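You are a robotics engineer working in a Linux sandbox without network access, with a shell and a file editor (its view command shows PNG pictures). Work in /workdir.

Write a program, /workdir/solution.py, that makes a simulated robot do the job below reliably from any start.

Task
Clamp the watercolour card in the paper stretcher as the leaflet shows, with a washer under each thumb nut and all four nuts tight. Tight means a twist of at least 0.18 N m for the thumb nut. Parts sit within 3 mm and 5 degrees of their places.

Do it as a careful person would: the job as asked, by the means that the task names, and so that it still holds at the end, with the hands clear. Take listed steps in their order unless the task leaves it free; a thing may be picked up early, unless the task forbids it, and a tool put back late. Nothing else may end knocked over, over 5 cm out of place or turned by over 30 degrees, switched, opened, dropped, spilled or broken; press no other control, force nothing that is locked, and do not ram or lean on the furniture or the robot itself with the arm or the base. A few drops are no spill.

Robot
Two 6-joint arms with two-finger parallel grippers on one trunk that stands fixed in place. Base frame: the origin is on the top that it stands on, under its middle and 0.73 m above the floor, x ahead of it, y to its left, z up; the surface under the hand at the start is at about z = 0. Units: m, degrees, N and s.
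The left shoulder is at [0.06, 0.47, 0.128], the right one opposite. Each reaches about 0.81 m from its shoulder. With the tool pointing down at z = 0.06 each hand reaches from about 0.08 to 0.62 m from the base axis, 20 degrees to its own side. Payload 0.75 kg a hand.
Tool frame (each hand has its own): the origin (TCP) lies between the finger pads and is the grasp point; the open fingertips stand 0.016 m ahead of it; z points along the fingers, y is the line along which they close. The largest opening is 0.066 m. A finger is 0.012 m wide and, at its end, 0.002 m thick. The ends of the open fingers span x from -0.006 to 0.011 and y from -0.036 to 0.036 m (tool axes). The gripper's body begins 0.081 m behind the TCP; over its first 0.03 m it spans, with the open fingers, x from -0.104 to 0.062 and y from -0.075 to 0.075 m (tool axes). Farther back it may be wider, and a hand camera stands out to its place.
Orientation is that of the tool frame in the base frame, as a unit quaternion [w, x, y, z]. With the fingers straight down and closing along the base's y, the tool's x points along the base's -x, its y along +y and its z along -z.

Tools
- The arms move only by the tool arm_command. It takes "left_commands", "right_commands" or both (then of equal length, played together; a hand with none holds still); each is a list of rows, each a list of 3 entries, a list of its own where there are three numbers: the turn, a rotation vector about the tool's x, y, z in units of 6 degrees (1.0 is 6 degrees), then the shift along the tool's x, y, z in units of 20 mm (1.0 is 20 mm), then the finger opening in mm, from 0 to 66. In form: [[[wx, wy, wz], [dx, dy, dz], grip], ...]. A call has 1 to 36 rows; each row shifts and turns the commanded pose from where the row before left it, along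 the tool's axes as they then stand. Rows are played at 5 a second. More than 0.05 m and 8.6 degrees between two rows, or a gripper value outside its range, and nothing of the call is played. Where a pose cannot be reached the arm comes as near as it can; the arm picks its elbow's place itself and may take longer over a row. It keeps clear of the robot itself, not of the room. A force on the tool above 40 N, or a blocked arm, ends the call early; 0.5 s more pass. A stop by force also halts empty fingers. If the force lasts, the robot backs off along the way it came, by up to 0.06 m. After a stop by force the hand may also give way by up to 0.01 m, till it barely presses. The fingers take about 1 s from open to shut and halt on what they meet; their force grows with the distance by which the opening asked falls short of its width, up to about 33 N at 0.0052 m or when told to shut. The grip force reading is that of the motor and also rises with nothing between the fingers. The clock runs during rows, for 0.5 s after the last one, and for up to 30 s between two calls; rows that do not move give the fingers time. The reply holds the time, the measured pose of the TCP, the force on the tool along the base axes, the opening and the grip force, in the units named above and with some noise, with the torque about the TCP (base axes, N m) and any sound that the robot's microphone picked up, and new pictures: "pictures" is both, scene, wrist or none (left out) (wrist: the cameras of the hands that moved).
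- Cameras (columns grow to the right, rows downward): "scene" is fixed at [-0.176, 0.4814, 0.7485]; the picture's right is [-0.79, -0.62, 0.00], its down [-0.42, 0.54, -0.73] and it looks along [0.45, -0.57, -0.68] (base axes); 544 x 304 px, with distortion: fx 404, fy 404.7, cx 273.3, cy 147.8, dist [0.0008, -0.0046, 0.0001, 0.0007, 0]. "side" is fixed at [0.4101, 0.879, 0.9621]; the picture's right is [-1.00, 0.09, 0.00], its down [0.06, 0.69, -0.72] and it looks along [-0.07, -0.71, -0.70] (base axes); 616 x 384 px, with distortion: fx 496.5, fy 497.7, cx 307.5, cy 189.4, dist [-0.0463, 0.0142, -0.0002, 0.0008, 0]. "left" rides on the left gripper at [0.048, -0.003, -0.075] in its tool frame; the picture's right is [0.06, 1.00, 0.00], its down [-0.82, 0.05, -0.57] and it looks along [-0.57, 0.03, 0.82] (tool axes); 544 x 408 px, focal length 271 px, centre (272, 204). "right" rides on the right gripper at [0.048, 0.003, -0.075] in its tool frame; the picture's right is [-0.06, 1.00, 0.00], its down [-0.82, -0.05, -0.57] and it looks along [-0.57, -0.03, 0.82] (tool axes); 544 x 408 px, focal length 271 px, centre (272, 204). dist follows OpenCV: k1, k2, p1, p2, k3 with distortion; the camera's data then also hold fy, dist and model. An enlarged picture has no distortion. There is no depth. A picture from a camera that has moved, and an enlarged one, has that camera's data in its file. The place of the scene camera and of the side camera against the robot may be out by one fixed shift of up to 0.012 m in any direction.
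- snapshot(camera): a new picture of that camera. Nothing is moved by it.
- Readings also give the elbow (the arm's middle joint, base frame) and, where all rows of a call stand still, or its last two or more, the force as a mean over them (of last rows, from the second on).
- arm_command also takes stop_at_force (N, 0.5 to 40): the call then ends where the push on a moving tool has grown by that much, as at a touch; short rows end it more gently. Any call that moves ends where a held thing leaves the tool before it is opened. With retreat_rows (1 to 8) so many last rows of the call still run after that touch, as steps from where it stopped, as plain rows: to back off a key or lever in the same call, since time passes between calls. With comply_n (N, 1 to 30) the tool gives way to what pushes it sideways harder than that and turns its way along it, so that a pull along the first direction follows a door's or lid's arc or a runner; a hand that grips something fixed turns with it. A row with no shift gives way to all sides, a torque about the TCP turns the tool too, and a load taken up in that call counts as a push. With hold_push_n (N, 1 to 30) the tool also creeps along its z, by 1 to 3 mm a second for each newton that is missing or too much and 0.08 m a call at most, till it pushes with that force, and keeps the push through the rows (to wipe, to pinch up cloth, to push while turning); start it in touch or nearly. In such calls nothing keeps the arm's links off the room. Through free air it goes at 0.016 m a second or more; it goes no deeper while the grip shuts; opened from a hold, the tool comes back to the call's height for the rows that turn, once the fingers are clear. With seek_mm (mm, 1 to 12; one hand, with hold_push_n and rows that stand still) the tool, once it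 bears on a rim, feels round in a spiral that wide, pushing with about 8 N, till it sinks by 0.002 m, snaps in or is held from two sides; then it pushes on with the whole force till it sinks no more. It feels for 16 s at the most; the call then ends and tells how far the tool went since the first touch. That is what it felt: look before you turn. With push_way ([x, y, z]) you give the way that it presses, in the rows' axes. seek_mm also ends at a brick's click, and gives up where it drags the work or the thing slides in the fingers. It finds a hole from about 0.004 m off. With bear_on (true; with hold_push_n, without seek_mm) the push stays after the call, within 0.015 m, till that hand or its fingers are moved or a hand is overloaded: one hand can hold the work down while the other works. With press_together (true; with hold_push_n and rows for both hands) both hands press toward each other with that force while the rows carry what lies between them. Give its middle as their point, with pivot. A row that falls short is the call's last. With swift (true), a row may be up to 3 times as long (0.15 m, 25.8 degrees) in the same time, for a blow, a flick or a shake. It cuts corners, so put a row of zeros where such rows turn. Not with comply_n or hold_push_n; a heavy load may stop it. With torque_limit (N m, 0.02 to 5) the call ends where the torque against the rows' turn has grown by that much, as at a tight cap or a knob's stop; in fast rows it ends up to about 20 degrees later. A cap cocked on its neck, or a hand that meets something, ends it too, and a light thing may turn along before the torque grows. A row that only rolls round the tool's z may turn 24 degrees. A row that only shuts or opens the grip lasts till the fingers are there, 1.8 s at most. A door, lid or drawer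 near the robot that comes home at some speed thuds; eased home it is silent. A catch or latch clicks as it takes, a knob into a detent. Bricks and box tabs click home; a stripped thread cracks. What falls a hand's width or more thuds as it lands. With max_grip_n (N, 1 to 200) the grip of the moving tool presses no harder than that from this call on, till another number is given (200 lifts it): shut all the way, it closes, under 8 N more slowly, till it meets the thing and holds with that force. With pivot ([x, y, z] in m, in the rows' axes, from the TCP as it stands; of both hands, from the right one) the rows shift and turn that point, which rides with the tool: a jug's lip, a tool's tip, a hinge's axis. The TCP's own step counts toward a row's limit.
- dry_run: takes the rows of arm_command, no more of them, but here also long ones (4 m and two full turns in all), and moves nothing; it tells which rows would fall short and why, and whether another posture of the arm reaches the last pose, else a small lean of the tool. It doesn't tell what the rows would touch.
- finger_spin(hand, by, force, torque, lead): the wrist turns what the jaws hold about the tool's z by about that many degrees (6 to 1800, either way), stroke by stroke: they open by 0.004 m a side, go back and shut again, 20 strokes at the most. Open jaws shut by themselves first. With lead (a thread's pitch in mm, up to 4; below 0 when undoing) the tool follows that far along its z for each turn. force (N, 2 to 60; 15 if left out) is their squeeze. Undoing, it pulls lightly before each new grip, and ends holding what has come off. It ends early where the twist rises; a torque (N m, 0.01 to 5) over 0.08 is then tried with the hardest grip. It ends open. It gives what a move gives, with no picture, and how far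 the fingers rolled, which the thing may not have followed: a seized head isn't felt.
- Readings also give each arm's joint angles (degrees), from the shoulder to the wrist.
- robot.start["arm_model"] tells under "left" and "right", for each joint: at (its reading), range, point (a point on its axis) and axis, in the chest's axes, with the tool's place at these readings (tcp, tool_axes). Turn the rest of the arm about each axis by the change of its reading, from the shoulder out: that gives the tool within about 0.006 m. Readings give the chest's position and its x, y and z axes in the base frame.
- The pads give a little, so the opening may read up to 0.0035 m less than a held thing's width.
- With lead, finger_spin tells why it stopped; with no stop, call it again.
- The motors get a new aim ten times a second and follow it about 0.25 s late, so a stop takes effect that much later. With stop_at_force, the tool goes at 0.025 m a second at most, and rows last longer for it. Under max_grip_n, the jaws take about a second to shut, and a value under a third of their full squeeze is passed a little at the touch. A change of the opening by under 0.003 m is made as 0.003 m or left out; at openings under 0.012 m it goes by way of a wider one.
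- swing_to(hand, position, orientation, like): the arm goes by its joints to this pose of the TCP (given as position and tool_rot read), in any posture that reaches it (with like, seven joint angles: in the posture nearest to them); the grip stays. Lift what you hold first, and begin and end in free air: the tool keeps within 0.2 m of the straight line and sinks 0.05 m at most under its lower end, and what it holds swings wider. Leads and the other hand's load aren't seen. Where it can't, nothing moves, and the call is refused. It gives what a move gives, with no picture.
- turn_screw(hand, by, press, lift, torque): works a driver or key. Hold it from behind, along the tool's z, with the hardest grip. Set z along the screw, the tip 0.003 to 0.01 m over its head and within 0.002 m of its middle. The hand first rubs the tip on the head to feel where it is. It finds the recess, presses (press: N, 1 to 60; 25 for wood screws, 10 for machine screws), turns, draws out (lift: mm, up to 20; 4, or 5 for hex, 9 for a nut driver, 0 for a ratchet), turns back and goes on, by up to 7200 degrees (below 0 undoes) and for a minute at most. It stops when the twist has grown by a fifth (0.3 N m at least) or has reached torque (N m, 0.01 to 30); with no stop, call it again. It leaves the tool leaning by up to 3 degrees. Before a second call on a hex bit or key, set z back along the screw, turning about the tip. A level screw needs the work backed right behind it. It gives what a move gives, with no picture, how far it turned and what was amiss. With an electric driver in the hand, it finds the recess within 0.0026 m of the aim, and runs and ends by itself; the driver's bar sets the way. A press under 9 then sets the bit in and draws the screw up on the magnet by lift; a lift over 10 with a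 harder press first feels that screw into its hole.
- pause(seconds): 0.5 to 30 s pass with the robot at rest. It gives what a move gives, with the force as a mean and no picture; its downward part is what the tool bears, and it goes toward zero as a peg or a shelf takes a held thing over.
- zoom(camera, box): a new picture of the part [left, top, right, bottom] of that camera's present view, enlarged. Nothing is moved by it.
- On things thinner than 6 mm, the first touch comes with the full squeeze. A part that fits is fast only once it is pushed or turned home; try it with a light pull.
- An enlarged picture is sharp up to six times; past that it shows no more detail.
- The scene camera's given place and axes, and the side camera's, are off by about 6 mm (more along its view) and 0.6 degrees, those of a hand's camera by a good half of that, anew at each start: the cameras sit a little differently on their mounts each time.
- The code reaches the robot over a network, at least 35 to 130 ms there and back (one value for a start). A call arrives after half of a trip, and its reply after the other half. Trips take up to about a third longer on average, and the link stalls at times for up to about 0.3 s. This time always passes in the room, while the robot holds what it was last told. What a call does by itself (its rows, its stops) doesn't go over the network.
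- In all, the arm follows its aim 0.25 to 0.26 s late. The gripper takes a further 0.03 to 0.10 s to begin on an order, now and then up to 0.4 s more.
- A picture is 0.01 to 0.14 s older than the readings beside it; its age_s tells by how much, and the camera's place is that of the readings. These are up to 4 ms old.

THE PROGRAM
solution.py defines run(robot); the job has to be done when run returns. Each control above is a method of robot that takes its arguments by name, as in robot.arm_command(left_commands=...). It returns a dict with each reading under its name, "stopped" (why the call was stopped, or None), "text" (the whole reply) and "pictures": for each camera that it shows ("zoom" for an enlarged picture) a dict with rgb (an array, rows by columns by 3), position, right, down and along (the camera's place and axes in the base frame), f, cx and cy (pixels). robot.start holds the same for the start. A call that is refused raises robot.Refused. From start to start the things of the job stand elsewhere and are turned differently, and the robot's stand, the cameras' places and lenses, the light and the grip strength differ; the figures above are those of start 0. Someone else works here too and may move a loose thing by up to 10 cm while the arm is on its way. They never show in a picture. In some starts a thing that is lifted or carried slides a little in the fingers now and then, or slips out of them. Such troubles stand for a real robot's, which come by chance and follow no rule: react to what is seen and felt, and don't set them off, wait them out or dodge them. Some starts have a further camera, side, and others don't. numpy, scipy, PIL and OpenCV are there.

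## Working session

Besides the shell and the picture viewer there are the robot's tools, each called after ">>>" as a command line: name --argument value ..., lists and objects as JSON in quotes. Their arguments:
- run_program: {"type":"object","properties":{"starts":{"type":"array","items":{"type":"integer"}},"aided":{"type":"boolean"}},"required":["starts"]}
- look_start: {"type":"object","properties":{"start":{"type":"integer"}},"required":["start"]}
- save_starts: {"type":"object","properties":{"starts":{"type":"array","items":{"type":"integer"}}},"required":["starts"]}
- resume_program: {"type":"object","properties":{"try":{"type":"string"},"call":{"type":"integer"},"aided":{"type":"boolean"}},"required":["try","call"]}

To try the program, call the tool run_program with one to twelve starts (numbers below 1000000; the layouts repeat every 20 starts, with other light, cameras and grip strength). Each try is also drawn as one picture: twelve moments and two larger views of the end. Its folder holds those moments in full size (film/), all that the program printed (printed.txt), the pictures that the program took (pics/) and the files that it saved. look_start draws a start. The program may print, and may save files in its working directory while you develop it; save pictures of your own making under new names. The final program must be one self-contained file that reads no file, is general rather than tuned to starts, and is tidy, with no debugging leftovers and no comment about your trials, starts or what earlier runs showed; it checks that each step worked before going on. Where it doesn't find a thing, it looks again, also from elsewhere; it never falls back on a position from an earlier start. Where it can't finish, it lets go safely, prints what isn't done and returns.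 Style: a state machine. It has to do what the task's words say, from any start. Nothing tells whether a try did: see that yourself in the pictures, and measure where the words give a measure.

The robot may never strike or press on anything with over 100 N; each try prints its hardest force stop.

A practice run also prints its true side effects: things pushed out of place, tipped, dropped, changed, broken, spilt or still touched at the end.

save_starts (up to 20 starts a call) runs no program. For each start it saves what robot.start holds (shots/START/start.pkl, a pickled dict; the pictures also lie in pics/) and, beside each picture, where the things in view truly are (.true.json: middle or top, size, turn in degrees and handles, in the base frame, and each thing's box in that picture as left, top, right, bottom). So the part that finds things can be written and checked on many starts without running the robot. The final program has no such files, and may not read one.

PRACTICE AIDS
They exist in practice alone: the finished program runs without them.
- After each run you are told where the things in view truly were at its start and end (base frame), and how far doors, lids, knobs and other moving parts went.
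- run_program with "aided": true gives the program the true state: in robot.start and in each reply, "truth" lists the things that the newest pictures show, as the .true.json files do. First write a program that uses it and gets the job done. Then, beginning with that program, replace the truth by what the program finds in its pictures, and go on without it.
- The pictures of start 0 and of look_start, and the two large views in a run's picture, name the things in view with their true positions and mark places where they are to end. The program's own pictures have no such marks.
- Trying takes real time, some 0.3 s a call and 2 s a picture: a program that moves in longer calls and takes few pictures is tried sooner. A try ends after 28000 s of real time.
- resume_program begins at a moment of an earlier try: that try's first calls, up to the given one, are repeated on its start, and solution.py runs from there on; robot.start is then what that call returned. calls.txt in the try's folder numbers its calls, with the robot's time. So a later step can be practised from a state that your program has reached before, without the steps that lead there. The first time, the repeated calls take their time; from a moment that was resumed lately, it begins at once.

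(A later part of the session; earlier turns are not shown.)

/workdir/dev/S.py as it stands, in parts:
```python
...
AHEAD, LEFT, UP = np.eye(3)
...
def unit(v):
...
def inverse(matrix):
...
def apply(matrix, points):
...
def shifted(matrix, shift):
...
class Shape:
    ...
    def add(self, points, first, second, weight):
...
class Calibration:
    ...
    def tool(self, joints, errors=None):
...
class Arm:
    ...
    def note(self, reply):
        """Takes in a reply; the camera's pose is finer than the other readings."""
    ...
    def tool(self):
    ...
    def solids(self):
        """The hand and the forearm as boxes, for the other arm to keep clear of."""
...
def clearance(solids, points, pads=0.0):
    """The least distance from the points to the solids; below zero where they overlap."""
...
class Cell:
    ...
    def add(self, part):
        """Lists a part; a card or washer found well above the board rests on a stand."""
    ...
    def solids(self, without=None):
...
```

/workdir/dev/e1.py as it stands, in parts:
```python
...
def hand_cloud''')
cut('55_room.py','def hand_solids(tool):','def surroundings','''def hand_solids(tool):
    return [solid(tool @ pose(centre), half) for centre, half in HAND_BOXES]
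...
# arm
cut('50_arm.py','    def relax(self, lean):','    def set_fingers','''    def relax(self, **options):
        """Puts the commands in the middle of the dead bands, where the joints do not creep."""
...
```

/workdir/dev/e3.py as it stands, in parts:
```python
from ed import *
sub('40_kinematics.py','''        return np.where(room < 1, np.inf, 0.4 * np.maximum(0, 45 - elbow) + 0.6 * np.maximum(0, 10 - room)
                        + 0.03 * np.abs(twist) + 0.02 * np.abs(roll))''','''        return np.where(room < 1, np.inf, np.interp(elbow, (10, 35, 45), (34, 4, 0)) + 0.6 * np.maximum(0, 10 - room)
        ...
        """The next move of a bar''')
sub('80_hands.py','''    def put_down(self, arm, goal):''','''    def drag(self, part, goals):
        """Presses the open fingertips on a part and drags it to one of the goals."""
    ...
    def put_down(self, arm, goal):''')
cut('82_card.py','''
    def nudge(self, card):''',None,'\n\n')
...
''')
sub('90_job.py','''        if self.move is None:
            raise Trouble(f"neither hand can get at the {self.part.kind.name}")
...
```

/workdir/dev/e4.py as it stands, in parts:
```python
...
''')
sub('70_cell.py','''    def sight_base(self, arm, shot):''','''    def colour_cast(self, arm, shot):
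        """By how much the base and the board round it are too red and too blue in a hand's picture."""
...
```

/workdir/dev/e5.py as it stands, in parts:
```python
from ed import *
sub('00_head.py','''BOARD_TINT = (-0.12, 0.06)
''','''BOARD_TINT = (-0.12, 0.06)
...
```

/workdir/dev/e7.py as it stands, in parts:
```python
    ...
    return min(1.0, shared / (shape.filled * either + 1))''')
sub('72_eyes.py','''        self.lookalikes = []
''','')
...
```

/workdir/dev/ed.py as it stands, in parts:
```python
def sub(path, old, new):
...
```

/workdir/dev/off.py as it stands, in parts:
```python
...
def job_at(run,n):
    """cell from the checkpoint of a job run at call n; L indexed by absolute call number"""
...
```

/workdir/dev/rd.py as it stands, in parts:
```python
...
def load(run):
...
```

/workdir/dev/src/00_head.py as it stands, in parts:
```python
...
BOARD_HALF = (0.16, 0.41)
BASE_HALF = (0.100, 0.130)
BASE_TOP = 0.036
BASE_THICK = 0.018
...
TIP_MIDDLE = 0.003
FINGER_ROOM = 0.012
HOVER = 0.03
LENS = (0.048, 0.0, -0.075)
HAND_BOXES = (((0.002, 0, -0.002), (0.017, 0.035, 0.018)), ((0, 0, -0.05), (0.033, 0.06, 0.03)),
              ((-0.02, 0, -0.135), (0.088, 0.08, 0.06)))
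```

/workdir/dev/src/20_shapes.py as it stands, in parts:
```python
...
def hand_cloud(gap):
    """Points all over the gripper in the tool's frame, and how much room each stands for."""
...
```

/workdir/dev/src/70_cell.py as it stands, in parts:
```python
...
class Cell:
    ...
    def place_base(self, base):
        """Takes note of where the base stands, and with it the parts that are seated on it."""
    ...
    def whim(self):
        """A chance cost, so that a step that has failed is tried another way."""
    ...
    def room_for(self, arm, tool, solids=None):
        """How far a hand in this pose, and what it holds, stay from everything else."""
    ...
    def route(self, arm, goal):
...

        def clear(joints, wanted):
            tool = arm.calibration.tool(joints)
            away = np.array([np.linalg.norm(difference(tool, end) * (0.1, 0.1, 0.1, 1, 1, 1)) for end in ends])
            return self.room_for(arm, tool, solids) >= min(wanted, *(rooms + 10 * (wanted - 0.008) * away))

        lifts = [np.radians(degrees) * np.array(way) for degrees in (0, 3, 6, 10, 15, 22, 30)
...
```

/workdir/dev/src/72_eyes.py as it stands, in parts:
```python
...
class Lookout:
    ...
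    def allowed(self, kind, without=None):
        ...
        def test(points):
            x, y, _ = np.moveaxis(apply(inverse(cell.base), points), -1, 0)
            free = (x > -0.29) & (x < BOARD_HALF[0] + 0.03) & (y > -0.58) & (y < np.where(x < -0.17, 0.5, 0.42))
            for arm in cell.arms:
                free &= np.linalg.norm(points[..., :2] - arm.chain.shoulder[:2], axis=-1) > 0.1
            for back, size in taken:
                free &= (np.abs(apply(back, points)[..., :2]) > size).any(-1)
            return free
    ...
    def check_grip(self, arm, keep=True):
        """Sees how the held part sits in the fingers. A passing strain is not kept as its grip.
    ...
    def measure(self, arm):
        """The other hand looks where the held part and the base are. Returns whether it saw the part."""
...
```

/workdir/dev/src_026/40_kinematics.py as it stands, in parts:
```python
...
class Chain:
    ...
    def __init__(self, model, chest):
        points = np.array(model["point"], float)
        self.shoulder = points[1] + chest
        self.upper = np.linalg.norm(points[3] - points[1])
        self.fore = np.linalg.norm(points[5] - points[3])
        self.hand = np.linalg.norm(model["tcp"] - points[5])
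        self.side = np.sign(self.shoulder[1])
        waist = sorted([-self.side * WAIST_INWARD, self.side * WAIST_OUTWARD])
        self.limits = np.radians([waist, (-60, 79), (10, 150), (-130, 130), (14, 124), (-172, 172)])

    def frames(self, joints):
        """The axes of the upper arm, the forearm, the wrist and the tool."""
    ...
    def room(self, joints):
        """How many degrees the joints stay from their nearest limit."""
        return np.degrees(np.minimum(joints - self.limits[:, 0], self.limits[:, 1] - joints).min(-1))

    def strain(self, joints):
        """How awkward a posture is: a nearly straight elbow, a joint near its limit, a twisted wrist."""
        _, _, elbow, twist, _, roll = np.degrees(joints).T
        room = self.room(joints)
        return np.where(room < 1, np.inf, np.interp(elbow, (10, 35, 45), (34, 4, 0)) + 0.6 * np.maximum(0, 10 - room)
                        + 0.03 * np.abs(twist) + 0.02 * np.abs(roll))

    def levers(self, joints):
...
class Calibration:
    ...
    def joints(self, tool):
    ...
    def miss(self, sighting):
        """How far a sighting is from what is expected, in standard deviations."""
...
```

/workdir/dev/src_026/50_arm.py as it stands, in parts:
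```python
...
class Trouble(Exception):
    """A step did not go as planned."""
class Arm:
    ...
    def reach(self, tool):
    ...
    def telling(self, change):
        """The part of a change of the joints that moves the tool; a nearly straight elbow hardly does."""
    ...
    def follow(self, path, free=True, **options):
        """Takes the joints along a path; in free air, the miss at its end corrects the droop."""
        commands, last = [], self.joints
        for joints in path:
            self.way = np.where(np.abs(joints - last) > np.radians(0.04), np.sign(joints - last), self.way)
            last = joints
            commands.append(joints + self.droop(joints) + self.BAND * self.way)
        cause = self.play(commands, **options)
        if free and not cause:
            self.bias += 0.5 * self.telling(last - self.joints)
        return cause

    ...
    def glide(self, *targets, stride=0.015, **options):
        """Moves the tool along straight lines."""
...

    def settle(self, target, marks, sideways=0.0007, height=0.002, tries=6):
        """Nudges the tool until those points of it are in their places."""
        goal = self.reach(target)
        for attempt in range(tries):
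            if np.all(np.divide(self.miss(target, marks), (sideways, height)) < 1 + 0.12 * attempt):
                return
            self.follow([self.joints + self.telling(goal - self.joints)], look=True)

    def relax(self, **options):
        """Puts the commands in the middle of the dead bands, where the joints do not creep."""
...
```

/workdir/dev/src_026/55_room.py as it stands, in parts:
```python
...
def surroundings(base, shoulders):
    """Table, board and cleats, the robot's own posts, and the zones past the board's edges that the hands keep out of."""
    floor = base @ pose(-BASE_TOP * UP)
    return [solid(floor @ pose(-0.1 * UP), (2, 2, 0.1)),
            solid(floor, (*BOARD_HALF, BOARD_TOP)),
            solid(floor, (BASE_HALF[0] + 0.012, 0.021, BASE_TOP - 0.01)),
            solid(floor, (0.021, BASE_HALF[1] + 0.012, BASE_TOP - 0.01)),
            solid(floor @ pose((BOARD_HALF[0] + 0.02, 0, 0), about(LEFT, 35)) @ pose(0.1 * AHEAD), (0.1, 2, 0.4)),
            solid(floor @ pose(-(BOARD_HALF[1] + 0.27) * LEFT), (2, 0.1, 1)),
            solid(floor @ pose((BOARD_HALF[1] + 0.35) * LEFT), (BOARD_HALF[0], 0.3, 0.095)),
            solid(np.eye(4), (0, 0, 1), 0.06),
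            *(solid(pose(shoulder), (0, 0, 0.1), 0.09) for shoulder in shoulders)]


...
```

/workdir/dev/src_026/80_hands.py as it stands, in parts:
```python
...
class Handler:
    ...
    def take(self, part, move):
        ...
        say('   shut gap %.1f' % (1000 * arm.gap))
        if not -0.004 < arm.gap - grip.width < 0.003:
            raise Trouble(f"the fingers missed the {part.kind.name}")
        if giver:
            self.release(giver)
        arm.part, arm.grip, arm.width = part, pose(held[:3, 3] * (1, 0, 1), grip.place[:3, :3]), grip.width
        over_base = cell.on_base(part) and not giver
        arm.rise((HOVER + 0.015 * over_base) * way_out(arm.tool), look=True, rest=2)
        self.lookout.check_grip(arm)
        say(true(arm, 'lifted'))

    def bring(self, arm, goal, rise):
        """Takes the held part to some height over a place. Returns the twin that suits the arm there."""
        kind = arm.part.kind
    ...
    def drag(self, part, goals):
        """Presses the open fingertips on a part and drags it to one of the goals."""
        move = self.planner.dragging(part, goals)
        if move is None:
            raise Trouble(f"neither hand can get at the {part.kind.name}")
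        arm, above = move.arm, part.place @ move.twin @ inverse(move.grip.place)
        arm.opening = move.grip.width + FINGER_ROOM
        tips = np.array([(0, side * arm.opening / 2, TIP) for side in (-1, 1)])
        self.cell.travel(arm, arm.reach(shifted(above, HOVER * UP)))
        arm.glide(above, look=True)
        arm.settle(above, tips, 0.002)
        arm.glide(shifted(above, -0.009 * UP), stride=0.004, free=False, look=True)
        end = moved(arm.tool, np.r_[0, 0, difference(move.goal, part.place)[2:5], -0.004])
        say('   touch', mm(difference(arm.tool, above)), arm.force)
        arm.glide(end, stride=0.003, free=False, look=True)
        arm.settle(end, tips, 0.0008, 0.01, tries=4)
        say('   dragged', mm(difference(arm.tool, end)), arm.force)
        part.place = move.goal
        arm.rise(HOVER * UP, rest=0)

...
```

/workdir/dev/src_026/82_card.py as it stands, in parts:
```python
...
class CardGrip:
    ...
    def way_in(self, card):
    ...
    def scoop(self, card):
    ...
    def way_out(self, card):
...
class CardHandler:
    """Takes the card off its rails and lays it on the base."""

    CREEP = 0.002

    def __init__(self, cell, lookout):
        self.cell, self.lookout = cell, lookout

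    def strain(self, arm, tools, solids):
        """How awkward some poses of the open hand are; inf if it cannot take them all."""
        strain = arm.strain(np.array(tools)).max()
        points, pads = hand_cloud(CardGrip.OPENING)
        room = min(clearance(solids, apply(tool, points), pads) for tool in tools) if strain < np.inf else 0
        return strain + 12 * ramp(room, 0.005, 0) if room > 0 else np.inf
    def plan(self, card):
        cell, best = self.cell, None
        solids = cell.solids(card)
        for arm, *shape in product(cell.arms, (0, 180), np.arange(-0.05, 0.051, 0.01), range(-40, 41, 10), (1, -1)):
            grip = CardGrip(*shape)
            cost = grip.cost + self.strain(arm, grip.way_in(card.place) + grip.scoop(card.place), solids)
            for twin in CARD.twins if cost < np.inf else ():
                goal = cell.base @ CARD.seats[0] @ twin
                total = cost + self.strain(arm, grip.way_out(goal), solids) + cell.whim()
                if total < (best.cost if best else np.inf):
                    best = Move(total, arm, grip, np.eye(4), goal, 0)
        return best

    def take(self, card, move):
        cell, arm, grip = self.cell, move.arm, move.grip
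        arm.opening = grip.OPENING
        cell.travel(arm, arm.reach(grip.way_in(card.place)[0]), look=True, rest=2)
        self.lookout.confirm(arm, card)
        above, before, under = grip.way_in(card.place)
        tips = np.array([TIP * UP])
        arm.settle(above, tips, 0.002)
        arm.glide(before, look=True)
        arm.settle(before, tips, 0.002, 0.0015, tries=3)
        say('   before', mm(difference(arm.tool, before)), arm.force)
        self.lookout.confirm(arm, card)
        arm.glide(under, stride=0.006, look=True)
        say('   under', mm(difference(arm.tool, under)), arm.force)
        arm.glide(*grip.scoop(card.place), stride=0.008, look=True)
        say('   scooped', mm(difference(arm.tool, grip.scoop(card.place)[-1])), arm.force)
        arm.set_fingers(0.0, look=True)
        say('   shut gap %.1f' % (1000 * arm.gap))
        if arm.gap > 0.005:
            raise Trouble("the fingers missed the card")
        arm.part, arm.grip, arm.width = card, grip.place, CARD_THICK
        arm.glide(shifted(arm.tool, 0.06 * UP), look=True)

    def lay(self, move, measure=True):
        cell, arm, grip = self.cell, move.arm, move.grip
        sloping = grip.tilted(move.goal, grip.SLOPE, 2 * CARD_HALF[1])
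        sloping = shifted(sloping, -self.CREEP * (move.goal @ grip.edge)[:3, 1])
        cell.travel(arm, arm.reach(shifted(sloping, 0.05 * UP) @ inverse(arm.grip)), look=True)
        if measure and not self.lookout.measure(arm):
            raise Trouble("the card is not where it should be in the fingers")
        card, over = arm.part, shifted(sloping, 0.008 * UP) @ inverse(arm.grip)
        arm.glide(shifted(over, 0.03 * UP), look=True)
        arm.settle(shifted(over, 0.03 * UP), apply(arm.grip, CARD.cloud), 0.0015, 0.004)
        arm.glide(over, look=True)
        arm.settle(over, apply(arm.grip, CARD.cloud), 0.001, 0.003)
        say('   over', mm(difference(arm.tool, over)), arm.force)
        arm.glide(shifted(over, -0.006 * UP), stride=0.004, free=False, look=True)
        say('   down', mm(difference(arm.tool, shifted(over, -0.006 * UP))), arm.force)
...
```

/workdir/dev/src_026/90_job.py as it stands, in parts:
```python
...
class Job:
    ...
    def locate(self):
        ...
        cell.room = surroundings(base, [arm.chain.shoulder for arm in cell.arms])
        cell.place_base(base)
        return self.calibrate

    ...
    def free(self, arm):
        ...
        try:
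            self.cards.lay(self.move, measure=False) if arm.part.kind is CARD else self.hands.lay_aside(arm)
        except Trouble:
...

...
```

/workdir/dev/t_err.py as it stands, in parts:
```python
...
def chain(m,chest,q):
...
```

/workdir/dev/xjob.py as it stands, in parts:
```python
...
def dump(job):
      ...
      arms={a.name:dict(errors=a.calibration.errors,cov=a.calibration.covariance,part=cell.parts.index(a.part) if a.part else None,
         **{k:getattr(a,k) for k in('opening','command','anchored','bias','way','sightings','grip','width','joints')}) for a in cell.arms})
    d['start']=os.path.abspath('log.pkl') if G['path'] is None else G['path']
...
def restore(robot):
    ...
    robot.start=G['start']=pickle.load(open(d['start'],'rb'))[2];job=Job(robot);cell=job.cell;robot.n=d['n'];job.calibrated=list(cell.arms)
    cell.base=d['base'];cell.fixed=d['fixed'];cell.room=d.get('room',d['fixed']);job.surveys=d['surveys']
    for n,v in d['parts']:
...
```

```bash
cd /workdir && sed -n 88,180p runs/026_start21/out.txt | cut -c1-175; sed -n 135,150p runs/026_start29/out.txt | cut -c1-175
```

```text
   base 0.90 0.69 259 [ 0.    0.    0.06 -0.32  0.37 -0.11]
   seated? 0.91 0.88 2 [ 0.01 -1.12 -0.04 -0.81 -0.99  0.08]     TRUE err [ 0.4  0.2 -0. ] dyaw -0.0 tilt 1/0 [0.277, -0.109, 0.044] #96
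[96 t=284 r=191 c=33] CHOOSE 
[96 t=284 r=191 c=33] INSPECT long bar [ 412. -521.   14.]
   inspect long bar [ 412.33 -520.75   15.4 ] tilt 35 0.93 [0.93 0.96]
[98 t=294 r=196 c=35] PLAN 
   move right cost 27 seat 0 pitch 0 [ 3.  0. 14.] [436.26 -95.72  43.87]
[98 t=294 r=196 c=35] TAKE 
   check long bar 0.94 0.82 [ 0.01  0.2   0.23  0.72 -0.67 -0.87]     TRUE err [ 0.6 -1.6  0.5] dyaw 0.2 tilt 35/34 [0.422, -0.532, 0.014] #99
   check long bar 0.96 0.90 [-0.16  0.06  0.17  0.19  0.08 -0.13]     TRUE err [ 0.8 -1.5  0.4] dyaw 0.2 tilt 35/34 [0.422, -0.532, 0.014] #100
   at grasp [-0.22  0.02 -0.01 -0.73 -1.64  0.9 ] [-0.7 -3.   7.7]
   check long bar 0.95 0.89 [-0.25 -0.19  0.08 -0.14 -0.08 -0.51]     TRUE err [ 0.7 -1.6 -0.1] dyaw 0.1 tilt 34/34 [0.422, -0.532, 0.014] #101
   shut gap 25.6
TROUBLE the right arm was stopped: stopped in row 5 (right hand): the held thing left the tool; the commanded pose is now the measured one
[103 t=305 r=201 c=35] RECOVER 
[105 t=308 r=202 c=35] CHOOSE 
[105 t=308 r=202 c=35] INSPECT long bar [ 411. -537.   25.]
   inspect long bar [ 411.38 -529.36    9.61] tilt 1 0.89 [0.92 0.91]
[107 t=318 r=208 c=37] PLAN 
   move right cost 13 seat 0 pitch 0 [ 3.  0. 14.] [436.26 -95.72  43.87]
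[107 t=318 r=208 c=37] TAKE 
   check long bar 0.97 0.92 [ 0.12 -0.01 -0.02 -0.32 -0.44 -0.56]     TRUE err [-0.3 -2.   1.1] dyaw 0.1 tilt 0/0 [0.421, -0.54, 0.008] #108
   check long bar 0.95 0.87 [ 0.08 -0.07  0.    0.1   0.03 -0.15]     TRUE err [-0.2 -2.   0.9] dyaw 0.1 tilt 0/0 [0.421, -0.54, 0.008] #109
   at grasp [ 0.01 -0.5   0.02  0.7   0.34  6.88] [-11.5   1.1  36.6]
   check long bar 0.96 0.87 [-0.04  0.01  0.04 -0.02 -0.1  -0.25]     TRUE err [-0.2 -2.1  0.7] dyaw 0.1 tilt 0/0 [0.421, -0.54, 0.008] #114
   shut gap 35.8
TROUBLE the fingers missed the long bar
[115 t=331 r=218 c=37] RECOVER 
[118 t=334 r=220 c=37] CHOOSE 
[118 t=334 r=220 c=37] INSPECT long bar [ 411. -530.    9.]
   inspect long bar [ 412.35 -521.67    8.61] tilt 1 0.90 [0.91 0.91]
[120 t=343 r=225 c=38] PLAN 
[120 t=343 r=228 c=41] SHOVE 
   touch [ 0.02 -0.16  0.43  0.24  1.22 -2.31] [-3.   1.6 15.8]
   dragged [ 0.22  0.21  0.09 -0.71 -0.15 -0.61] [-5.8  1.1  0.2]
[128 t=366 r=239 c=41] CHOOSE 
[128 t=366 r=239 c=41] INSPECT long bar [ 390. -561.    9.]
   inspect long bar [ 396.66 -550.      8.06] tilt 7 0.30 [0.37 0.24]
   inspect long bar [ 406.15 -537.62    9.04] tilt 0 0.91 [0.86 0.97]
[132 t=387 r=251 c=45] PLAN 
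   move right cost 10 seat 0 pitch 0 [24.09  0.   10.5 ] [436.26 -95.72  43.87]
[132 t=387 r=251 c=45] TAKE 
   check long bar 0.96 0.93 [-0.11 -0.02 -0.12 -0.56 -0.6   0.09]     TRUE err [-0.7 -1.5  1.1] dyaw 0.3 tilt 0/0 [0.416, -0.549, 0.008] #133
   check long bar 0.97 0.83 [ 0.06  0.05 -0.06  0.75 -0.31 -0.15]     TRUE err [ 0.1 -1.8  1. ] dyaw 0.4 tilt 0/0 [0.416, -0.549, 0.008] #134
   at grasp [ 0.13 -0.06 -0.47 -0.06  0.41 -0.18] [0.7 0.5 1.8]
   check long bar 0.96 0.91 [ 0.06  0.15 -0.05  0.58  0.03 -0.2 ]     TRUE err [ 0.7 -1.8  0.8] dyaw 0.4 tilt 0/0 [0.416, -0.549, 0.008] #135
   shut gap 25.3
   grip long bar 0.98 0.98 0.90 [ 0.13  0.15 -0.6  -0.   -0.08 -0.83] gap 25.3
   lifted TRUE err [ 0.2 -1.8  0.7] dyaw 0.5 tilt 1/1 [0.415, -0.548, 0.037] #137
[137 t=399 r=256 c=45] SEAT 
   grip long bar 0.91 0.88 0.69 [-0.08  0.01 -0.05 -0.   -0.02 -0.06] gap 25.3
   grip long bar 0.91 0.88 0.70 [-0.13 -0.03  0.01  0.   -0.   -0.01] gap 25.3
   lower [ 0.15  0.25 -0.37  1.3  -1.12 -0.66] [1.7 2.3 1.1]     TRUE err [0.5 0.2 0.2] dyaw -0.3 tilt 0/0 [0.443, -0.109, 0.088] #139
   measured 0.93 0.80 2 [ 0.09 -1.54 -0.24 -0.29 -0.22 -0.4 ]     TRUE err [ 0.8  0.4 -0.6] dyaw 0.4 tilt 1/0 [0.442, -0.11, 0.089] #143
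   base 0.86 0.67 197 [ 0.    0.   -0.15  0.    0.53 -0.01]
   grip long bar 0.96 0.94 0.79 [-1.14  0.07 -0.25 -0.   -0.32 -0.43] gap 25.3
   dab 0 [0. 0. 0. 0. 0. 0.]
   grip long bar 0.90 0.85 0.66 [-0.25 -0.34  0.11  0.    0.11  0.64] gap 25.3
   lower [ 0.06  0.46 -0.06  0.75 -1.85 -3.68] [-3.5 -3.6 -1.4]     TRUE err [ 0.2  0.7 -0.8] dyaw 0.1 tilt 0/0 [0.443, -0.11, 0.08] #145
   over [ 0.18 -0.09 -0.29  0.38  0.84  0.64] [ 6.8  6.9 -0.7]
   grip long bar 0.91 0.89 0.71 [-0.2  -0.01  0.04  0.    0.03 -0.01] gap 25.3
   lower [-0.06  0.21  0.15  0.19  0.1  -0.94] [-0.8 -1.6  0.5]     TRUE err [ 0.7 -0.3 -0.6] dyaw 0.3 tilt 0/0 [0.442, -0.107, 0.073] #153
   grip long bar 0.91 0.88 0.72 [-0.25 -0.03  0.07  0.    0.04  0.05] gap 25.3
   lower [ 0.03  0.35  0.08 -0.03  0.49  1.03] [ 2.3  1.9 -1.4]     TRUE err [ 0.4  0.1 -0.6] dyaw 0.2 tilt 0/0 [0.442, -0.107, 0.072] #154
   grip long bar 0.92 0.91 0.80 [ 0.28  0.28 -0.05  0.   -0.12 -0.44] gap 25.3
   lower [-0.21 -0.38  0.12 -0.24  0.15  0.98] [1.3 1.2 2. ]     TRUE err [ 1.2 -0.3 -0.2] dyaw 0.3 tilt 0/0 [0.441, -0.107, 0.045] #155
   grip long bar 0.89 0.85 0.75 [ 0.36 -0.12  0.02 -0.   -0.04  0.19] gap 25.3
   lower [-0.23 -0.03  0.13 -1.77  0.16 -0.05] [-8.8 -6.7 -1.7]     TRUE err [ 0.2  0.7 -0.2] dyaw 0.3 tilt 0/0 [0.443, -0.108, 0.045] #156
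[158 t=437 r=280 c=47] VERIFY 
   base 0.87 0.78 308 [ 0.    0.    0.23 -0.7  -0.84 -0.01]
   seated? 0.90 0.78 2 [ 0.06 -0.51  0.15  1.27  0.22  0.1 ]     TRUE err [-0.3  0.3 -0.1] dyaw 0.3 tilt 1/0 [0.443, -0.108, 0.044] #160
[160 t=444 r=283 c=48] CHOOSE 
[160 t=444 r=283 c=48] INSPECT short bar [ 305. -382.   19.]
   inspect short bar [ 305.62 -382.15   20.7 ] tilt 1 0.97 [0.97 0.98]
[162 t=456 r=288 c=48] PLAN 
   move right cost 1 seat 1 pitch 0 [ 3.   0.  10.5] [ 352.83 -208.37   43.85]
[162 t=456 r=288 c=48] TAKE 
   check short bar 0.98 0.99 [ 0.    0.03  0.05 -0.35 -0.69  0.69]     TRUE err [-0.3 -1.   1.4] dyaw -0.4 tilt 0/0 [0.314, -0.395, 0.02] #163
   check short bar 0.97 1.00 [ 0.07 -0.12  0.09  0.22 -0.24 -0.65]     TRUE err [-0.1 -1.2  0.7] dyaw -0.4 tilt 0/0 [0.314, -0.395, 0.02] #164
   at grasp [-0.11 -0.01  0.03  0.28  0.23 -0.08] [2.3 0.  0.3]
   check short bar 0.98 1.00 [ 0.03 -0.11  0.09  0.19  0.29 -0.15]     TRUE err [ 0.1 -0.9  0.6] dyaw -0.4 tilt 0/0 [0.314, -0.395, 0.02] #165
   shut gap 25.2
   grip short bar 0.99 1.00 1.00 [-0.35 -0.53 -0.11 -0.    0.15 -0.77] gap 25.2
   lifted TRUE err [-0.7 -1.   0.6] dyaw 0.5 tilt 1/0 [0.312, -0.395, 0.051] #167
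[167 t=467 r=293 c=49] SEAT 
TROUBLE the right arm was stopped on its way
[168 t=470 r=294 c=49] RECOVER 
[170 t=472 r=295 c=49] RELOCATE 
   refound base 0.83 0.79 847 [-0.01  0.01 -0.06  0.59  0.12  0.06]
[172 t=480 r=299 c=50] CHOOSE 
[172 t=480 r=299 c=50] INSPECT short bar [ 351. -461.   19.]
   inspect short bar [ 350.81 -461.21   21.  ] tilt 1 0.97 [0.98 0.97]
[174 t=492 r=304 c=51] PLAN 
   move right cost 2 seat 1 pitch 0 [ 3.   0.  10.5] [ 347.23 -210.16   44.23]
[127 t=376 r=261 c=44] TAKE 
   check short bar 0.97 0.99 [-0.06  0.16 -0.07 -0.47  0.71  0.82]     TRUE err [0.4 1.  0.9] dyaw 0.4 tilt 0/0 [0.467, -0.401, 0.02] #128
   check short bar 0.98 1.00 [-0.05  0.06 -0.07 -0.02 -0.1  -0.02]     TRUE err [0.4 0.9 0.9] dyaw 0.4 tilt 0/0 [0.467, -0.401, 0.02] #129
   at grasp [ 0.1   0.03  0.17 -0.5   0.25  0.56] [-3.5 -0.4  0.6]
   check short bar 0.98 1.00 [-0.03  0.02 -0.08  0.06 -0.16 -0.28]     TRUE err [0.5 0.7 0.6] dyaw 0.4 tilt 0/0 [0.467, -0.401, 0.02] #131
   shut gap 25.2
   grip short bar 0.99 1.00 1.00 [ 0.21  0.21  0.22 -0.   -0.06  0.18] gap 25.2
   lifted TRUE err [1.1 1.2 0.7] dyaw 0.2 tilt 1/0 [0.465, -0.402, 0.048] #133
[133 t=388 r=268 c=45] SEAT 
TROUBLE the right arm was stopped on its way
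[134 t=389 r=269 c=45] RECOVER 
[136 t=391 r=269 c=45] RELOCATE 
   refound base 0.84 0.79 842 [-0.01 -0.01 -0.23 -0.04 -0.19 -0.31]
[138 t=399 r=274 c=46] CHOOSE 
[138 t=399 r=274 c=46] INSPECT short bar [ 310. -530.   18.]
```

```bash
cd /workdir && grep -n "^\[3[2-5][0-9] " runs/026_start21/out.txt | head -3; sed -n 373,392p runs/026_start21/out.txt | cut -c1-175; sed -n 486,515p runs/026_start21/out.txt | cut -c1-175; cd dev; python3 t_pics.py 026_start21 0 339 341 342 490 491 493
```

```text
369:[324 t=795 r=494 c=71] VERIFY 
372:[326 t=803 r=498 c=72] CHOOSE 
373:[326 t=803 r=498 c=72] INSPECT washer [297. 269.  18.]
[326 t=803 r=498 c=72] INSPECT washer [297. 269.  18.]
   inspect washer [295.72 269.96  22.15] tilt 1 0.70 [0.94 0.88]
[329 t=817 r=503 c=73] PLAN 
   move left cost 32 seat None pitch 0 [ 3.   0.  12.8] [280.06  64.22  15.59]
[329 t=817 r=504 c=74] TAKE 
   check washer 0.90 0.86 [ 0.03 -0.02  0.   -0.12  0.4   0.27]     TRUE err [-1.7  0.1  0.4]  tilt 0/0 [0.3, 0.257, 0.022] #330
   check washer 0.88 0.84 [ 0.01  0.03 -0.   -0.49 -0.    0.28]     TRUE err [-2.2  0.1  0.7]  tilt 0/0 [0.3, 0.257, 0.022] #332
   at grasp [-0.2  -0.26 -0.02  0.54 -0.01 -0.7 ] [0.4 1.  1.8]
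   check washer 0.90 0.85 [ 0.12  0.03  0.    0.16  0.14 -0.04]     TRUE err [-2.   0.2  0.7]  tilt 0/0 [0.3, 0.257, 0.022] #333
   shut gap 18.9
   grip washer 0.78 0.78 0.59 [ -0.92 -19.62  -0.49  -1.67  -0.25   1.63] gap 18.9
   lifted TRUE err [-1.1 -0.9 -2.2]  tilt 20/0 [0.299, 0.257, 0.052] #335
[335 t=830 r=511 c=74] PUT_DOWN 
   grip washer 0.80 0.80 0.68 [-0.16 -3.07 -0.08 -0.06  0.09  0.15] gap 18.9
   put down TRUE err [-0.4 -0.3 -2.8]  tilt 1/22 [0.284, 0.05, 0.033] #342
[345 t=845 r=527 c=75] INSPECT washer [279.  63.  30.]
   inspect washer [274.31  64.05  25.83] tilt 1 0.55 [0.12 0.64]
   inspect washer [280.37  66.03  13.76] tilt 5 0.80 [0.94 0.95]
[349 t=864 r=536 c=77] PLAN 
   move right cost 6 seat 2 pitch 8 [ 3.    0.   13.47] [ 435.2  -209.83   57.18]
      shut [ 0.35 -0.07 -0.93] gap 23.4
   pull [0.   0.17 0.15 0.23 0.26 0.35 0.34] friction 0.08 [-1.2  -0.69 -0.1 ] gap 23.6     TRUE err [ 0.2 -3.1 11.6]  tilt 180/0 [0.279, 0.007, 0.064] #475
[477 t=1149 r=724 c=86] VERIFY 
   base 0.73 0.56 601 [-0.   -0.   -0.62 -0.57  1.03  0.04]
   seated? 0.75 0.53 2 [ 1.27 -2.08  0.    0.71 -0.62 -0.54]     TRUE err [-0.2 -0.9 -0.2]  tilt 2/0 [0.279, 0.007, 0.064] #479
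[479 t=1156 r=727 c=87] CHOOSE 
[479 t=1156 r=727 c=87] INSPECT thumb nut [179. 142.  11.]
   inspect thumb nut [178.18 140.52  12.14] tilt 87 0.68 [0.67 0.79]
[481 t=1165 r=733 c=89] PLAN 
   move left cost 46 seat None pitch 95 [0.5  0.   8.28] [222.69 187.87  26.52]
[481 t=1165 r=740 c=96] TAKE 
   check thumb nut 0.52 0.18 [-0.03 -0.63  0.36  0.31  0.8  -0.29]     TRUE err [-1.7 -0.9  0.9]  tilt 87/90 [0.184, 0.128, 0.012] #482
TROUBLE the thumb nut has been moved
[482 t=1178 r=743 c=96] RECOVER 
[483 t=1180 r=744 c=96] CHOOSE 
[483 t=1180 r=744 c=96] INSPECT thumb nut [ 179. -184.   12.]
   inspect thumb nut [ 179.43 -183.15   14.63] tilt 90 0.81 [0.76 0.86]
[486 t=1193 r=751 c=99] PLAN 
   move right cost 60 seat None pitch 70 [5.23 0.   9.36] [ 216.2  -252.08   24.04]
[486 t=1193 r=753 c=100] TAKE 
   check thumb nut 0.86 0.69 [-0.06  0.33 -0.37 -0.92 -0.42 -0.77]     TRUE err [-0.8  1.2  1.9]  tilt 89/90 [0.186, -0.199, 0.012] #487
   check thumb nut 0.88 0.73 [-0.03  0.16 -0.48 -0.13  0.31 -0.95]     TRUE err [-1.   1.5  0.9]  tilt 89/90 [0.186, -0.199, 0.012] #488
   at grasp [ 0.02 -0.38  0.09  0.08 -0.28  2.99] [ -7.6 -12.5  19.1]
   check thumb nut 0.88 0.67 [-0.01  0.02 -0.79 -0.21  0.41 -0.17]     TRUE err [-1.2  1.9  0.7]  tilt 90/90 [0.186, -0.199, 0.012] #493
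   shut gap 28.1
   grip thumb nut 0.91 0.89 0.77 [ 0.34 -0.69 -0.1   0.52  0.11 -2.06] gap 24.8
   lifted TRUE err [-0.2  1.   1.5]  tilt 89/90 [0.189, -0.209, 0.04] #496
[496 t=1211 r=761 c=101] PUT_DOWN 
   grip thumb nut 0.91 0.89 0.76 [-0.11  0.46  0.14 -0.04 -0.01  0.11] gap 24.8
   put down TRUE err [0.9 0.4 0.9]  tilt 18/18 [0.222, -0.266, 0.022] #499
339 arm_command None gap 0.0191 0.0658
341 arm_command None gap 0.0191 0.0658
342 arm_command None gap 0.0191 0.0658
490 arm_command None gap 0.0375 0.0384
491 arm_command None gap 0.0375 0.0384
493 arm_command None gap 0.0375 0.0384
```

View /workdir/dev/m.png

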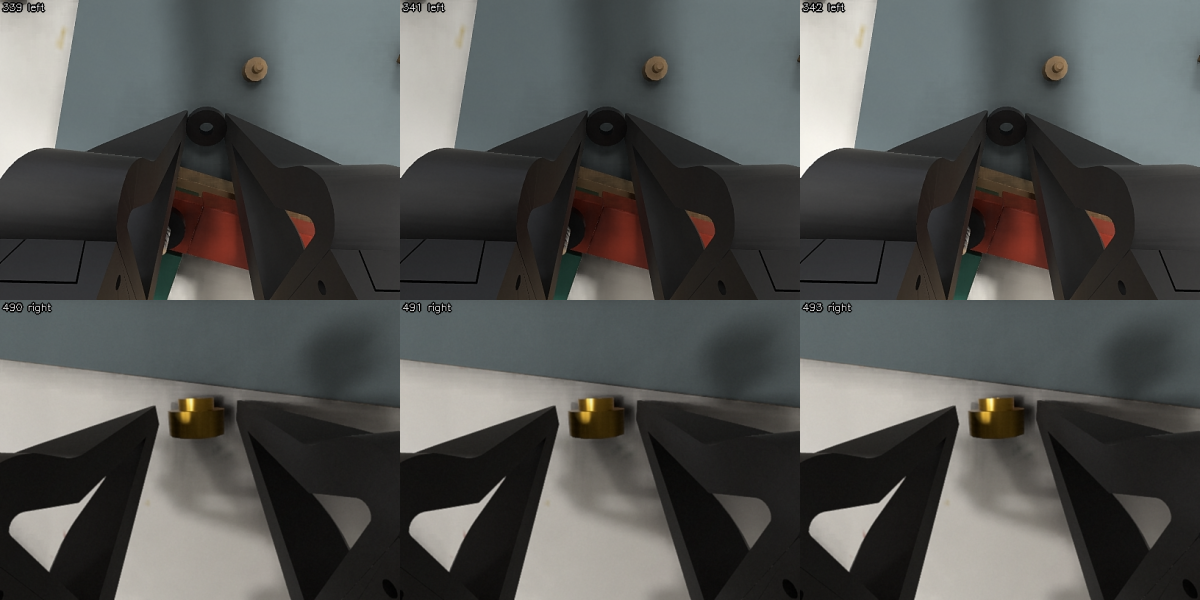

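```bash
cd /workdir/dev && cat > t_near.py <<'EOF'
"""t_near.py run ck call : nearest hand point/solid"""
from off import *
run=sys.argv[1];L=load(run)
for spec in sys.argv[2:]:
  n,*calls=map(int,spec.split(','));cell=job_at(run,n)
  for i in calls:
    o=L[i][2];a=cell.left if 'left_commands' in L[i][1] else cell.right;a.note(o);P,pads=hand_cloud(round(a.gap,3));W=apply(a.tool,P)
    sol=cell.solids();res=sorted((clearance([s],W[k][None],pads[k]),j,k) for j,s in enumerate(sol) if clearance([s],W,pads)<.012 for k in range(len(P)))
    seen=set();print(i,a.name,'tool',a.tool[:3,3]*1000,'z',a.tool[:3,2],'x',a.tool[:3,0],'F',a.force,'T',a.torque,'q',np.degrees(a.joints).round())
    for c,j,k in res:
        key=(j,round(P[k,2],2))
        if key not in seen and len(seen)<4: seen.add(key);print('    solid',j,'clear %.1f'%(1000*c),'pt',P[k]*1000,'pad',pads[k]*1000)
    F,T=a.force,a.torque;r=np.cross(F,T)/(F@F);print('    line of force nearest TCP (tool axes)',1000*a.tool[:3,:3].T@r,'dir',a.tool[:3,:3].T@unit(F))
EOF
python3 t_near.py 026_start21 326,341,342 483,489,490,491,493; python3 - <<'EOF'
import pickle
s=pickle.load(open('/workdir/shots/12/start.pkl','rb'));print(s['arm_model']['right'].keys()); print(s['arm_model']['right']['point'], s['arm_model']['right']['range'])
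EOF
```

```text
341 left tool [281.1   56.66  42.56] z [-0.11  0.36 -0.93] x [-0.21  0.9   0.37] F [-5.3  8.9 29.3] T [-1.14  0.06 -0.43] q [-63.  58.  44.   1.  99.   8.]
    solid 16 clear 0.1 pt [-20.  -14.5 -34. ] pad 3.0
    solid 22 clear 2.7 pt [-12.08 -23.82 -12.  ] pad 1.6800000000000002
    solid 20 clear 3.3 pt [-15.68 -13.3  -22.  ] pad 2.28
    solid 28 clear 3.4 pt [-15.68 -13.3  -22.  ] pad 2.28
    line of force nearest TCP (tool axes) [-28.3  -14.62 -22.07] dir [ 0.65 -0.12 -0.75]
342 left tool [281.11  56.61  42.47] z [-0.11  0.36 -0.93] x [-0.21  0.9   0.37] F [-7.3 12.9 36.5] T [-1.41  0.04 -0.59] q [-63.  58.  44.   1.  99.   8.]
    solid 16 clear 0.1 pt [-20.  -14.5 -34. ] pad 3.0
    solid 22 clear 2.6 pt [-12.08 -23.82 -12.  ] pad 1.6800000000000002
    solid 20 clear 3.2 pt [-15.68 -13.3  -22.  ] pad 2.28
    solid 28 clear 3.4 pt [-15.68 -13.3  -22.  ] pad 2.28
    line of force nearest TCP (tool axes) [-26.89 -14.48 -22.94] dir [ 0.68 -0.12 -0.72]
489 right tool [ 171.07 -186.76   22.43] z [ 0.29  0.3  -0.91] x [0.94 0.08 0.33] F [ -6.3 -10.   22.2] T [-0.58  0.02 -0.22] q [ 72.   5. 135. -31.  22. -94.]
    solid 0 clear 1.8 pt [-2. 21. 16.] pad 0.0
    solid 0 clear 3.0 pt [-2.72 21.88 14.  ] pad 0.12000000000000001
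    solid 25 clear 4.6 pt [ 9.1 19.2 14. ] pad 0.12000000000000001
    solid 25 clear 4.6 pt [ 8.5 19.  16. ] pad 0.0
    line of force nearest TCP (tool axes) [-2.17 24.34  2.57] dir [ 0.02  0.11 -0.99]
490 right tool [ 170.94 -186.88   22.75] z [ 0.29  0.3  -0.91] x [0.94 0.08 0.33] F [-7.9 -9.5 23.9] T [-0.57  0.09 -0.2 ] q [ 73.   5. 135. -31.  22. -93.]
    solid 0 clear 2.1 pt [-2. 21. 16.] pad 0.0
    solid 0 clear 3.3 pt [-2.72 21.88 14.  ] pad 0.12000000000000001
    solid 25 clear 4.5 pt [ 8.5 19.  16. ] pad 0.0
    solid 25 clear 4.6 pt [ 9.1 19.2 14. ] pad 0.12000000000000001
    line of force nearest TCP (tool axes) [-4.73 22.11  1.3 ] dir [-0.01  0.06 -1.  ]
491 right tool [ 170.95 -186.95   22.8 ] z [ 0.29  0.3  -0.91] x [0.94 0.08 0.33] F [ -9.6 -11.   26.9] T [-0.78  0.08 -0.26] q [ 73.   5. 135. -32.  22. -93.]
    solid 0 clear 2.2 pt [-2. 21. 16.] pad 0.0
    solid 0 clear 3.4 pt [-2.72 21.88 14.  ] pad 0.12000000000000001
    solid 25 clear 4.6 pt [ 8.5 19.  16. ] pad 0.0
    solid 25 clear 4.6 pt [ 9.1 19.2 14. ] pad 0.12000000000000001
    line of force nearest TCP (tool axes) [-4.52 26.55  1.77] dir [-0.03  0.06 -1.  ]
493 right tool [ 170.84 -186.75   22.72] z [ 0.29  0.3  -0.91] x [0.94 0.08 0.33] F [ -7.6 -12.5  19.1] T [-0.56  0.   -0.16] q [ 73.   5. 135. -31.  22. -94.]
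    solid 0 clear 2.1 pt [-2. 21. 16.] pad 0.0
    solid 0 clear 3.3 pt [-2.72 21.88 14.  ] pad 0.12000000000000001
    solid 25 clear 4.4 pt [ 8.5 19.  16. ] pad 0.0
    solid 25 clear 4.4 pt [ 9.1 19.2 14. ] pad 0.12000000000000001
    line of force nearest TCP (tool axes) [-2.4  23.28  5.83] dir [-0.08  0.23 -0.97]
dict_keys(['at', 'range', 'point', 'axis', 'slides', 'tcp', 'tool_axes'])
[[0.06, -0.47, -0.048], [0.06, -0.47, 0.0], [0.06, -0.47, 0.0], [0.1, -0.47, 0.3033], [0.2991, -0.4699, 0.2835], [0.3986, -0.4699, 0.2736], [0.3964, -0.4698, 0.1689]] [[-175.0, 175.0], [-104.0, 70.0], [0.0, 0.0], [2.0, 178.0], [-175.0, 175.0], [-105.0, 126.0], [-175.0, 175.0]]
```

```bash
cd /workdir/dev && cat > e8.py <<'EOF'
from ed import *
sub('00_head.py','''FINGER_ROOM = 0.012
''','''FINGER_ROOM = 0.012
ELBOW_ROOM = 0.095
TOUCH = 16
''')
sub('00_head.py','''BASE_HALF = (0.100, 0.130)
''','''WALL = 0.58
BASE_HALF = (0.100, 0.130)
''')
sub('55_room.py','-(BOARD_HALF[1] + 0.27) * LEFT','-(WALL + 0.1) * LEFT')
sub('72_eyes.py','(y > -0.58)','(y > -WALL)')
sub('40_kinematics.py','''(14, 124), (-172, 172)])
''','''(14, 124), (-172, 172)])
        self.wall = -np.inf
''')
sub('40_kinematics.py','''        """How many degrees the joints stay from their nearest limit."""
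        return np.degrees(np.minimum(joints - self.limits[:, 0], self.limits[:, 1] - joints).min(-1))
''','''        """How many degrees the joints stay from their nearest limit; the wall limits the elbow, too."""
        elbow = self.shoulder[1] + self.upper * np.sin(joints[..., 0]) * np.sin(joints[..., 1])
        own = np.minimum(joints - self.limits[:, 0], self.limits[:, 1] - joints).min(-1)
        return np.degrees(np.minimum(own, 3 * (elbow - self.wall - ELBOW_ROOM) / self.upper))
''')
sub('40_kinematics.py','''        return np.where(room < 1, np.inf, np.interp(elbow, (10, 35, 45), (34, 4, 0)) + 0.6 * np.maximum(0, 10 - room)
                        + 0.03 * np.abs(twist) + 0.02 * np.abs(roll))
''','''        return np.where(room < 1, np.inf, np.interp(elbow, (10, 35, 45), (34, 4, 0)) + np.interp(room, (1, 4, 10), (16, 4, 0))
                        + 0.03 * np.abs(twist) + 0.02 * np.abs(roll))
''')
sub('90_job.py','''        cell.place_base(base)
''','''        cell.right.chain.wall = base[1, 3] - WALL
        cell.place_base(base)
''')
sub('70_cell.py','''
        def clear(joints, wanted):
''','''        least = min(0, arm.chain.room(np.array([arm.joints, goal])).min()) - 0.5

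        def clear(joints, wanted):
''')
sub('70_cell.py','''            return self.room_for(arm, tool, solids) >= min(wanted, *(rooms + 10 * (wanted - 0.008) * away))
''','''            return (arm.chain.room(joints) >= least
                    and self.room_for(arm, tool, solids) >= min(wanted, *(rooms + 10 * (wanted - 0.008) * away)))
''')
sub('50_arm.py','''    def settle(self, target, marks, sideways=0.0007, height=0.002, tries=6):
        """Nudges the tool until those points of it are in their places."""
        goal = self.reach(target)
        for attempt in range(tries):
            if np.all(np.divide(self.miss(target, marks), (sideways, height)) < 1 + 0.12 * attempt):
                return
            self.follow([self.joints + self.telling(goal - self.joints)], look=True)
''','''    def settle(self, target, marks, sideways=0.0007, height=0.002, tries=6, push=TOUCH):
        """Nudges the tool until those points of it are in their places; eases off where it meets something."""
        goal, bias = self.reach(target), self.bias.copy()
        for attempt in range(tries + 1):
            if np.linalg.norm(self.force) > push:
                self.bias = bias
                return self.relax(look=True)
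            if attempt == tries or np.all(np.divide(self.miss(target, marks), (sideways, height)) < 1 + 0.12 * attempt):
                return
            self.follow([self.joints + self.telling(goal - self.joints)], look=True)
''')
sub('50_arm.py','''        if free and not cause:
''','''        if free and not cause and np.linalg.norm(self.force) < TOUCH:
''')
sub('80_hands.py','arm.settle(end, tips, 0.0008, 0.01, tries=4)','arm.settle(end, tips, 0.0008, 0.01, tries=4, push=2 * TOUCH)')
sub('80_hands.py','''            self.lookout.check_grip(arm)
        for rise in (0.008, 0.0):
''','''            self.lookout.check_grip(arm)
        if self.cell.room_for(arm, goal @ twin @ inverse(arm.grip)) < -0.003:
            raise Trouble(f"there is no room for the hand as it holds the {arm.part.kind.name}")
        for rise in (0.008, 0.0):
''')
sub('82_card.py','''            cost = grip.cost + self.strain(arm, grip.way_in(card.place) + grip.scoop(card.place), solids)
''','''            scoop = grip.scoop(card.place)
            cost = grip.cost + self.strain(arm, [*grip.way_in(card.place), *scoop, shifted(scoop[-1], self.LIFT * UP)], solids)
''')
sub('82_card.py','''                total = cost + self.strain(arm, grip.way_out(goal), solids) + cell.whim()
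''','''                tools = grip.way_out(goal)
                total = cost + self.strain(arm, [*tools, shifted(tools[0], self.LIFT * UP)], solids) + cell.whim()
''')
sub('82_card.py','''    CREEP = 0.002
''','''    CREEP = 0.002
    LIFT = 0.055
''')
sub('82_card.py','arm.glide(shifted(arm.tool, 0.06 * UP), look=True)','arm.rise(self.LIFT * UP, look=True)')
sub('82_card.py','def lay(self, move, measure=True):','def lay(self, move, insist=False):')
sub('82_card.py','if measure and not self.lookout.measure(arm):','if not self.lookout.measure(arm) and not insist:')
sub('90_job.py','measure=False','insist=True')
sub('/workdir/dev/xjob.py',"for k in('opening',","for k in('gains','opening',")
sub('/workdir/dev/xjob.py',"job.surveys=d['surveys']","job.surveys=d['surveys'];cell.right.chain.wall=d['base0'][1,3]-WALL")
EOF
python3 e8.py && python3 build.py --lib; cat > t_card.py <<'EOF'
from rd import *
import sys,numpy as np
for pat in sys.argv[1:]:
  for d in sorted(glob.glob(f'/workdir/runs/{pat}*')):
    run=d.split('/')[-1];H=[];bars={};names=set()
    with open(d+'/log.pkl','rb') as f:
        i=-1
        while True:
            try: name,k,o=pickle.load(f);i+=1
            except Exception: break
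            for t in o.get('truth') or []:
                names.add(t['name']);c=t['centre']
                if t['name']=='watercolour card' and c[2]<.0365 and abs(c[0]-.36)<.02:
                    e=(round(c[0]*1000),round(c[1]*1000),round(t['yaw']))
                    if not H or H[-1][1]!=e:H.append((i,e))
                if 'nut' in t['name'] and abs(c[2]-.064)<.0012: bars[(c[0]>.36,c[1]>H[-1][1][1]/1000)]=c if H else 0
    print(run,H[:2],'..',H[-1:],len(H),'nuts mid',np.round(1000*np.mean(list(bars.values()),0),1) if len(bars)==4 else None)
print(names)
EOF
python3 t_card.py 026 025_start1
```

```text
026_start21 [(54, (360, -113, -89)), (62, (361, -109, -89))] .. [(861, (359, -110, -90))] 13 nuts mid [ 359.  -109.5   64. ]
026_start24 [(54, (360, -156, -90)), (62, (360, -155, -90))] .. [(779, (357, -160, -90))] 17 nuts mid [ 357.5 -160.    64. ]
026_start25 [(56, (359, -105, -90)), (65, (360, -105, -90))] .. [(1010, (356, -108, -89))] 18 nuts mid [ 359. -108.   64.]
026_start29 [(55, (359, -106, -90)), (64, (359, -105, -90))] .. [(846, (356, -107, -90))] 17 nuts mid [ 358. -107.   64.]
026_start31 [(67, (361, -105, -90)), (78, (361, -106, -90))] .. [(263, (363, -107, -90))] 9 nuts mid None
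026_start32 [(69, (362, 5, 89)), (167, (363, 5, 89))] .. [(170, (360, -5, 89))] 5 nuts mid None
026_start36 [(56, (359, -57, -91)), (66, (360, -57, -91))] .. [(857, (358, -57, -91))] 13 nuts mid [358.5 -56.5  64. ]
026_start39 [(54, (360, -106, -90)), (64, (360, -105, -90))] .. [(793, (357, -108, -90))] 18 nuts mid [ 358. -108.   64.]
025_start1 [(91, (360, -106, -91)), (174, (361, -106, -91))] .. [(234, (360, -107, -91))] 4 nuts mid None
025_start11 [(63, (360, -107, -91)), (73, (360, -106, -91))] .. [(78, (359, -108, -91))] 3 nuts mid None
025_start12 [(51, (361, -6, -91)), (68, (361, -7, -91))] .. [(68, (361, -7, -91))] 2 nuts mid None
025_start13 [(68, (360, -55, -90)), (80, (359, -56, -90))] .. [(761, (357, -57, -90))] 14 nuts mid [358.5 -57.   64. ]
025_start15 [(78, (359, -56, -90)), (87, (359, -55, -90))] .. [(1198, (357, -60, -91))] 19 nuts mid [359.  -58.5  64. ]
{'watercolour card', 'stretcher base', 'long clamp bar', 'short clamp bar', 'thumb nut', 'brush head', 'stretcher leaflet', 'brush handle', 'stretcher parts board', 'water pot', 'pan carrier', 'water pot lid', 'washer'}
```

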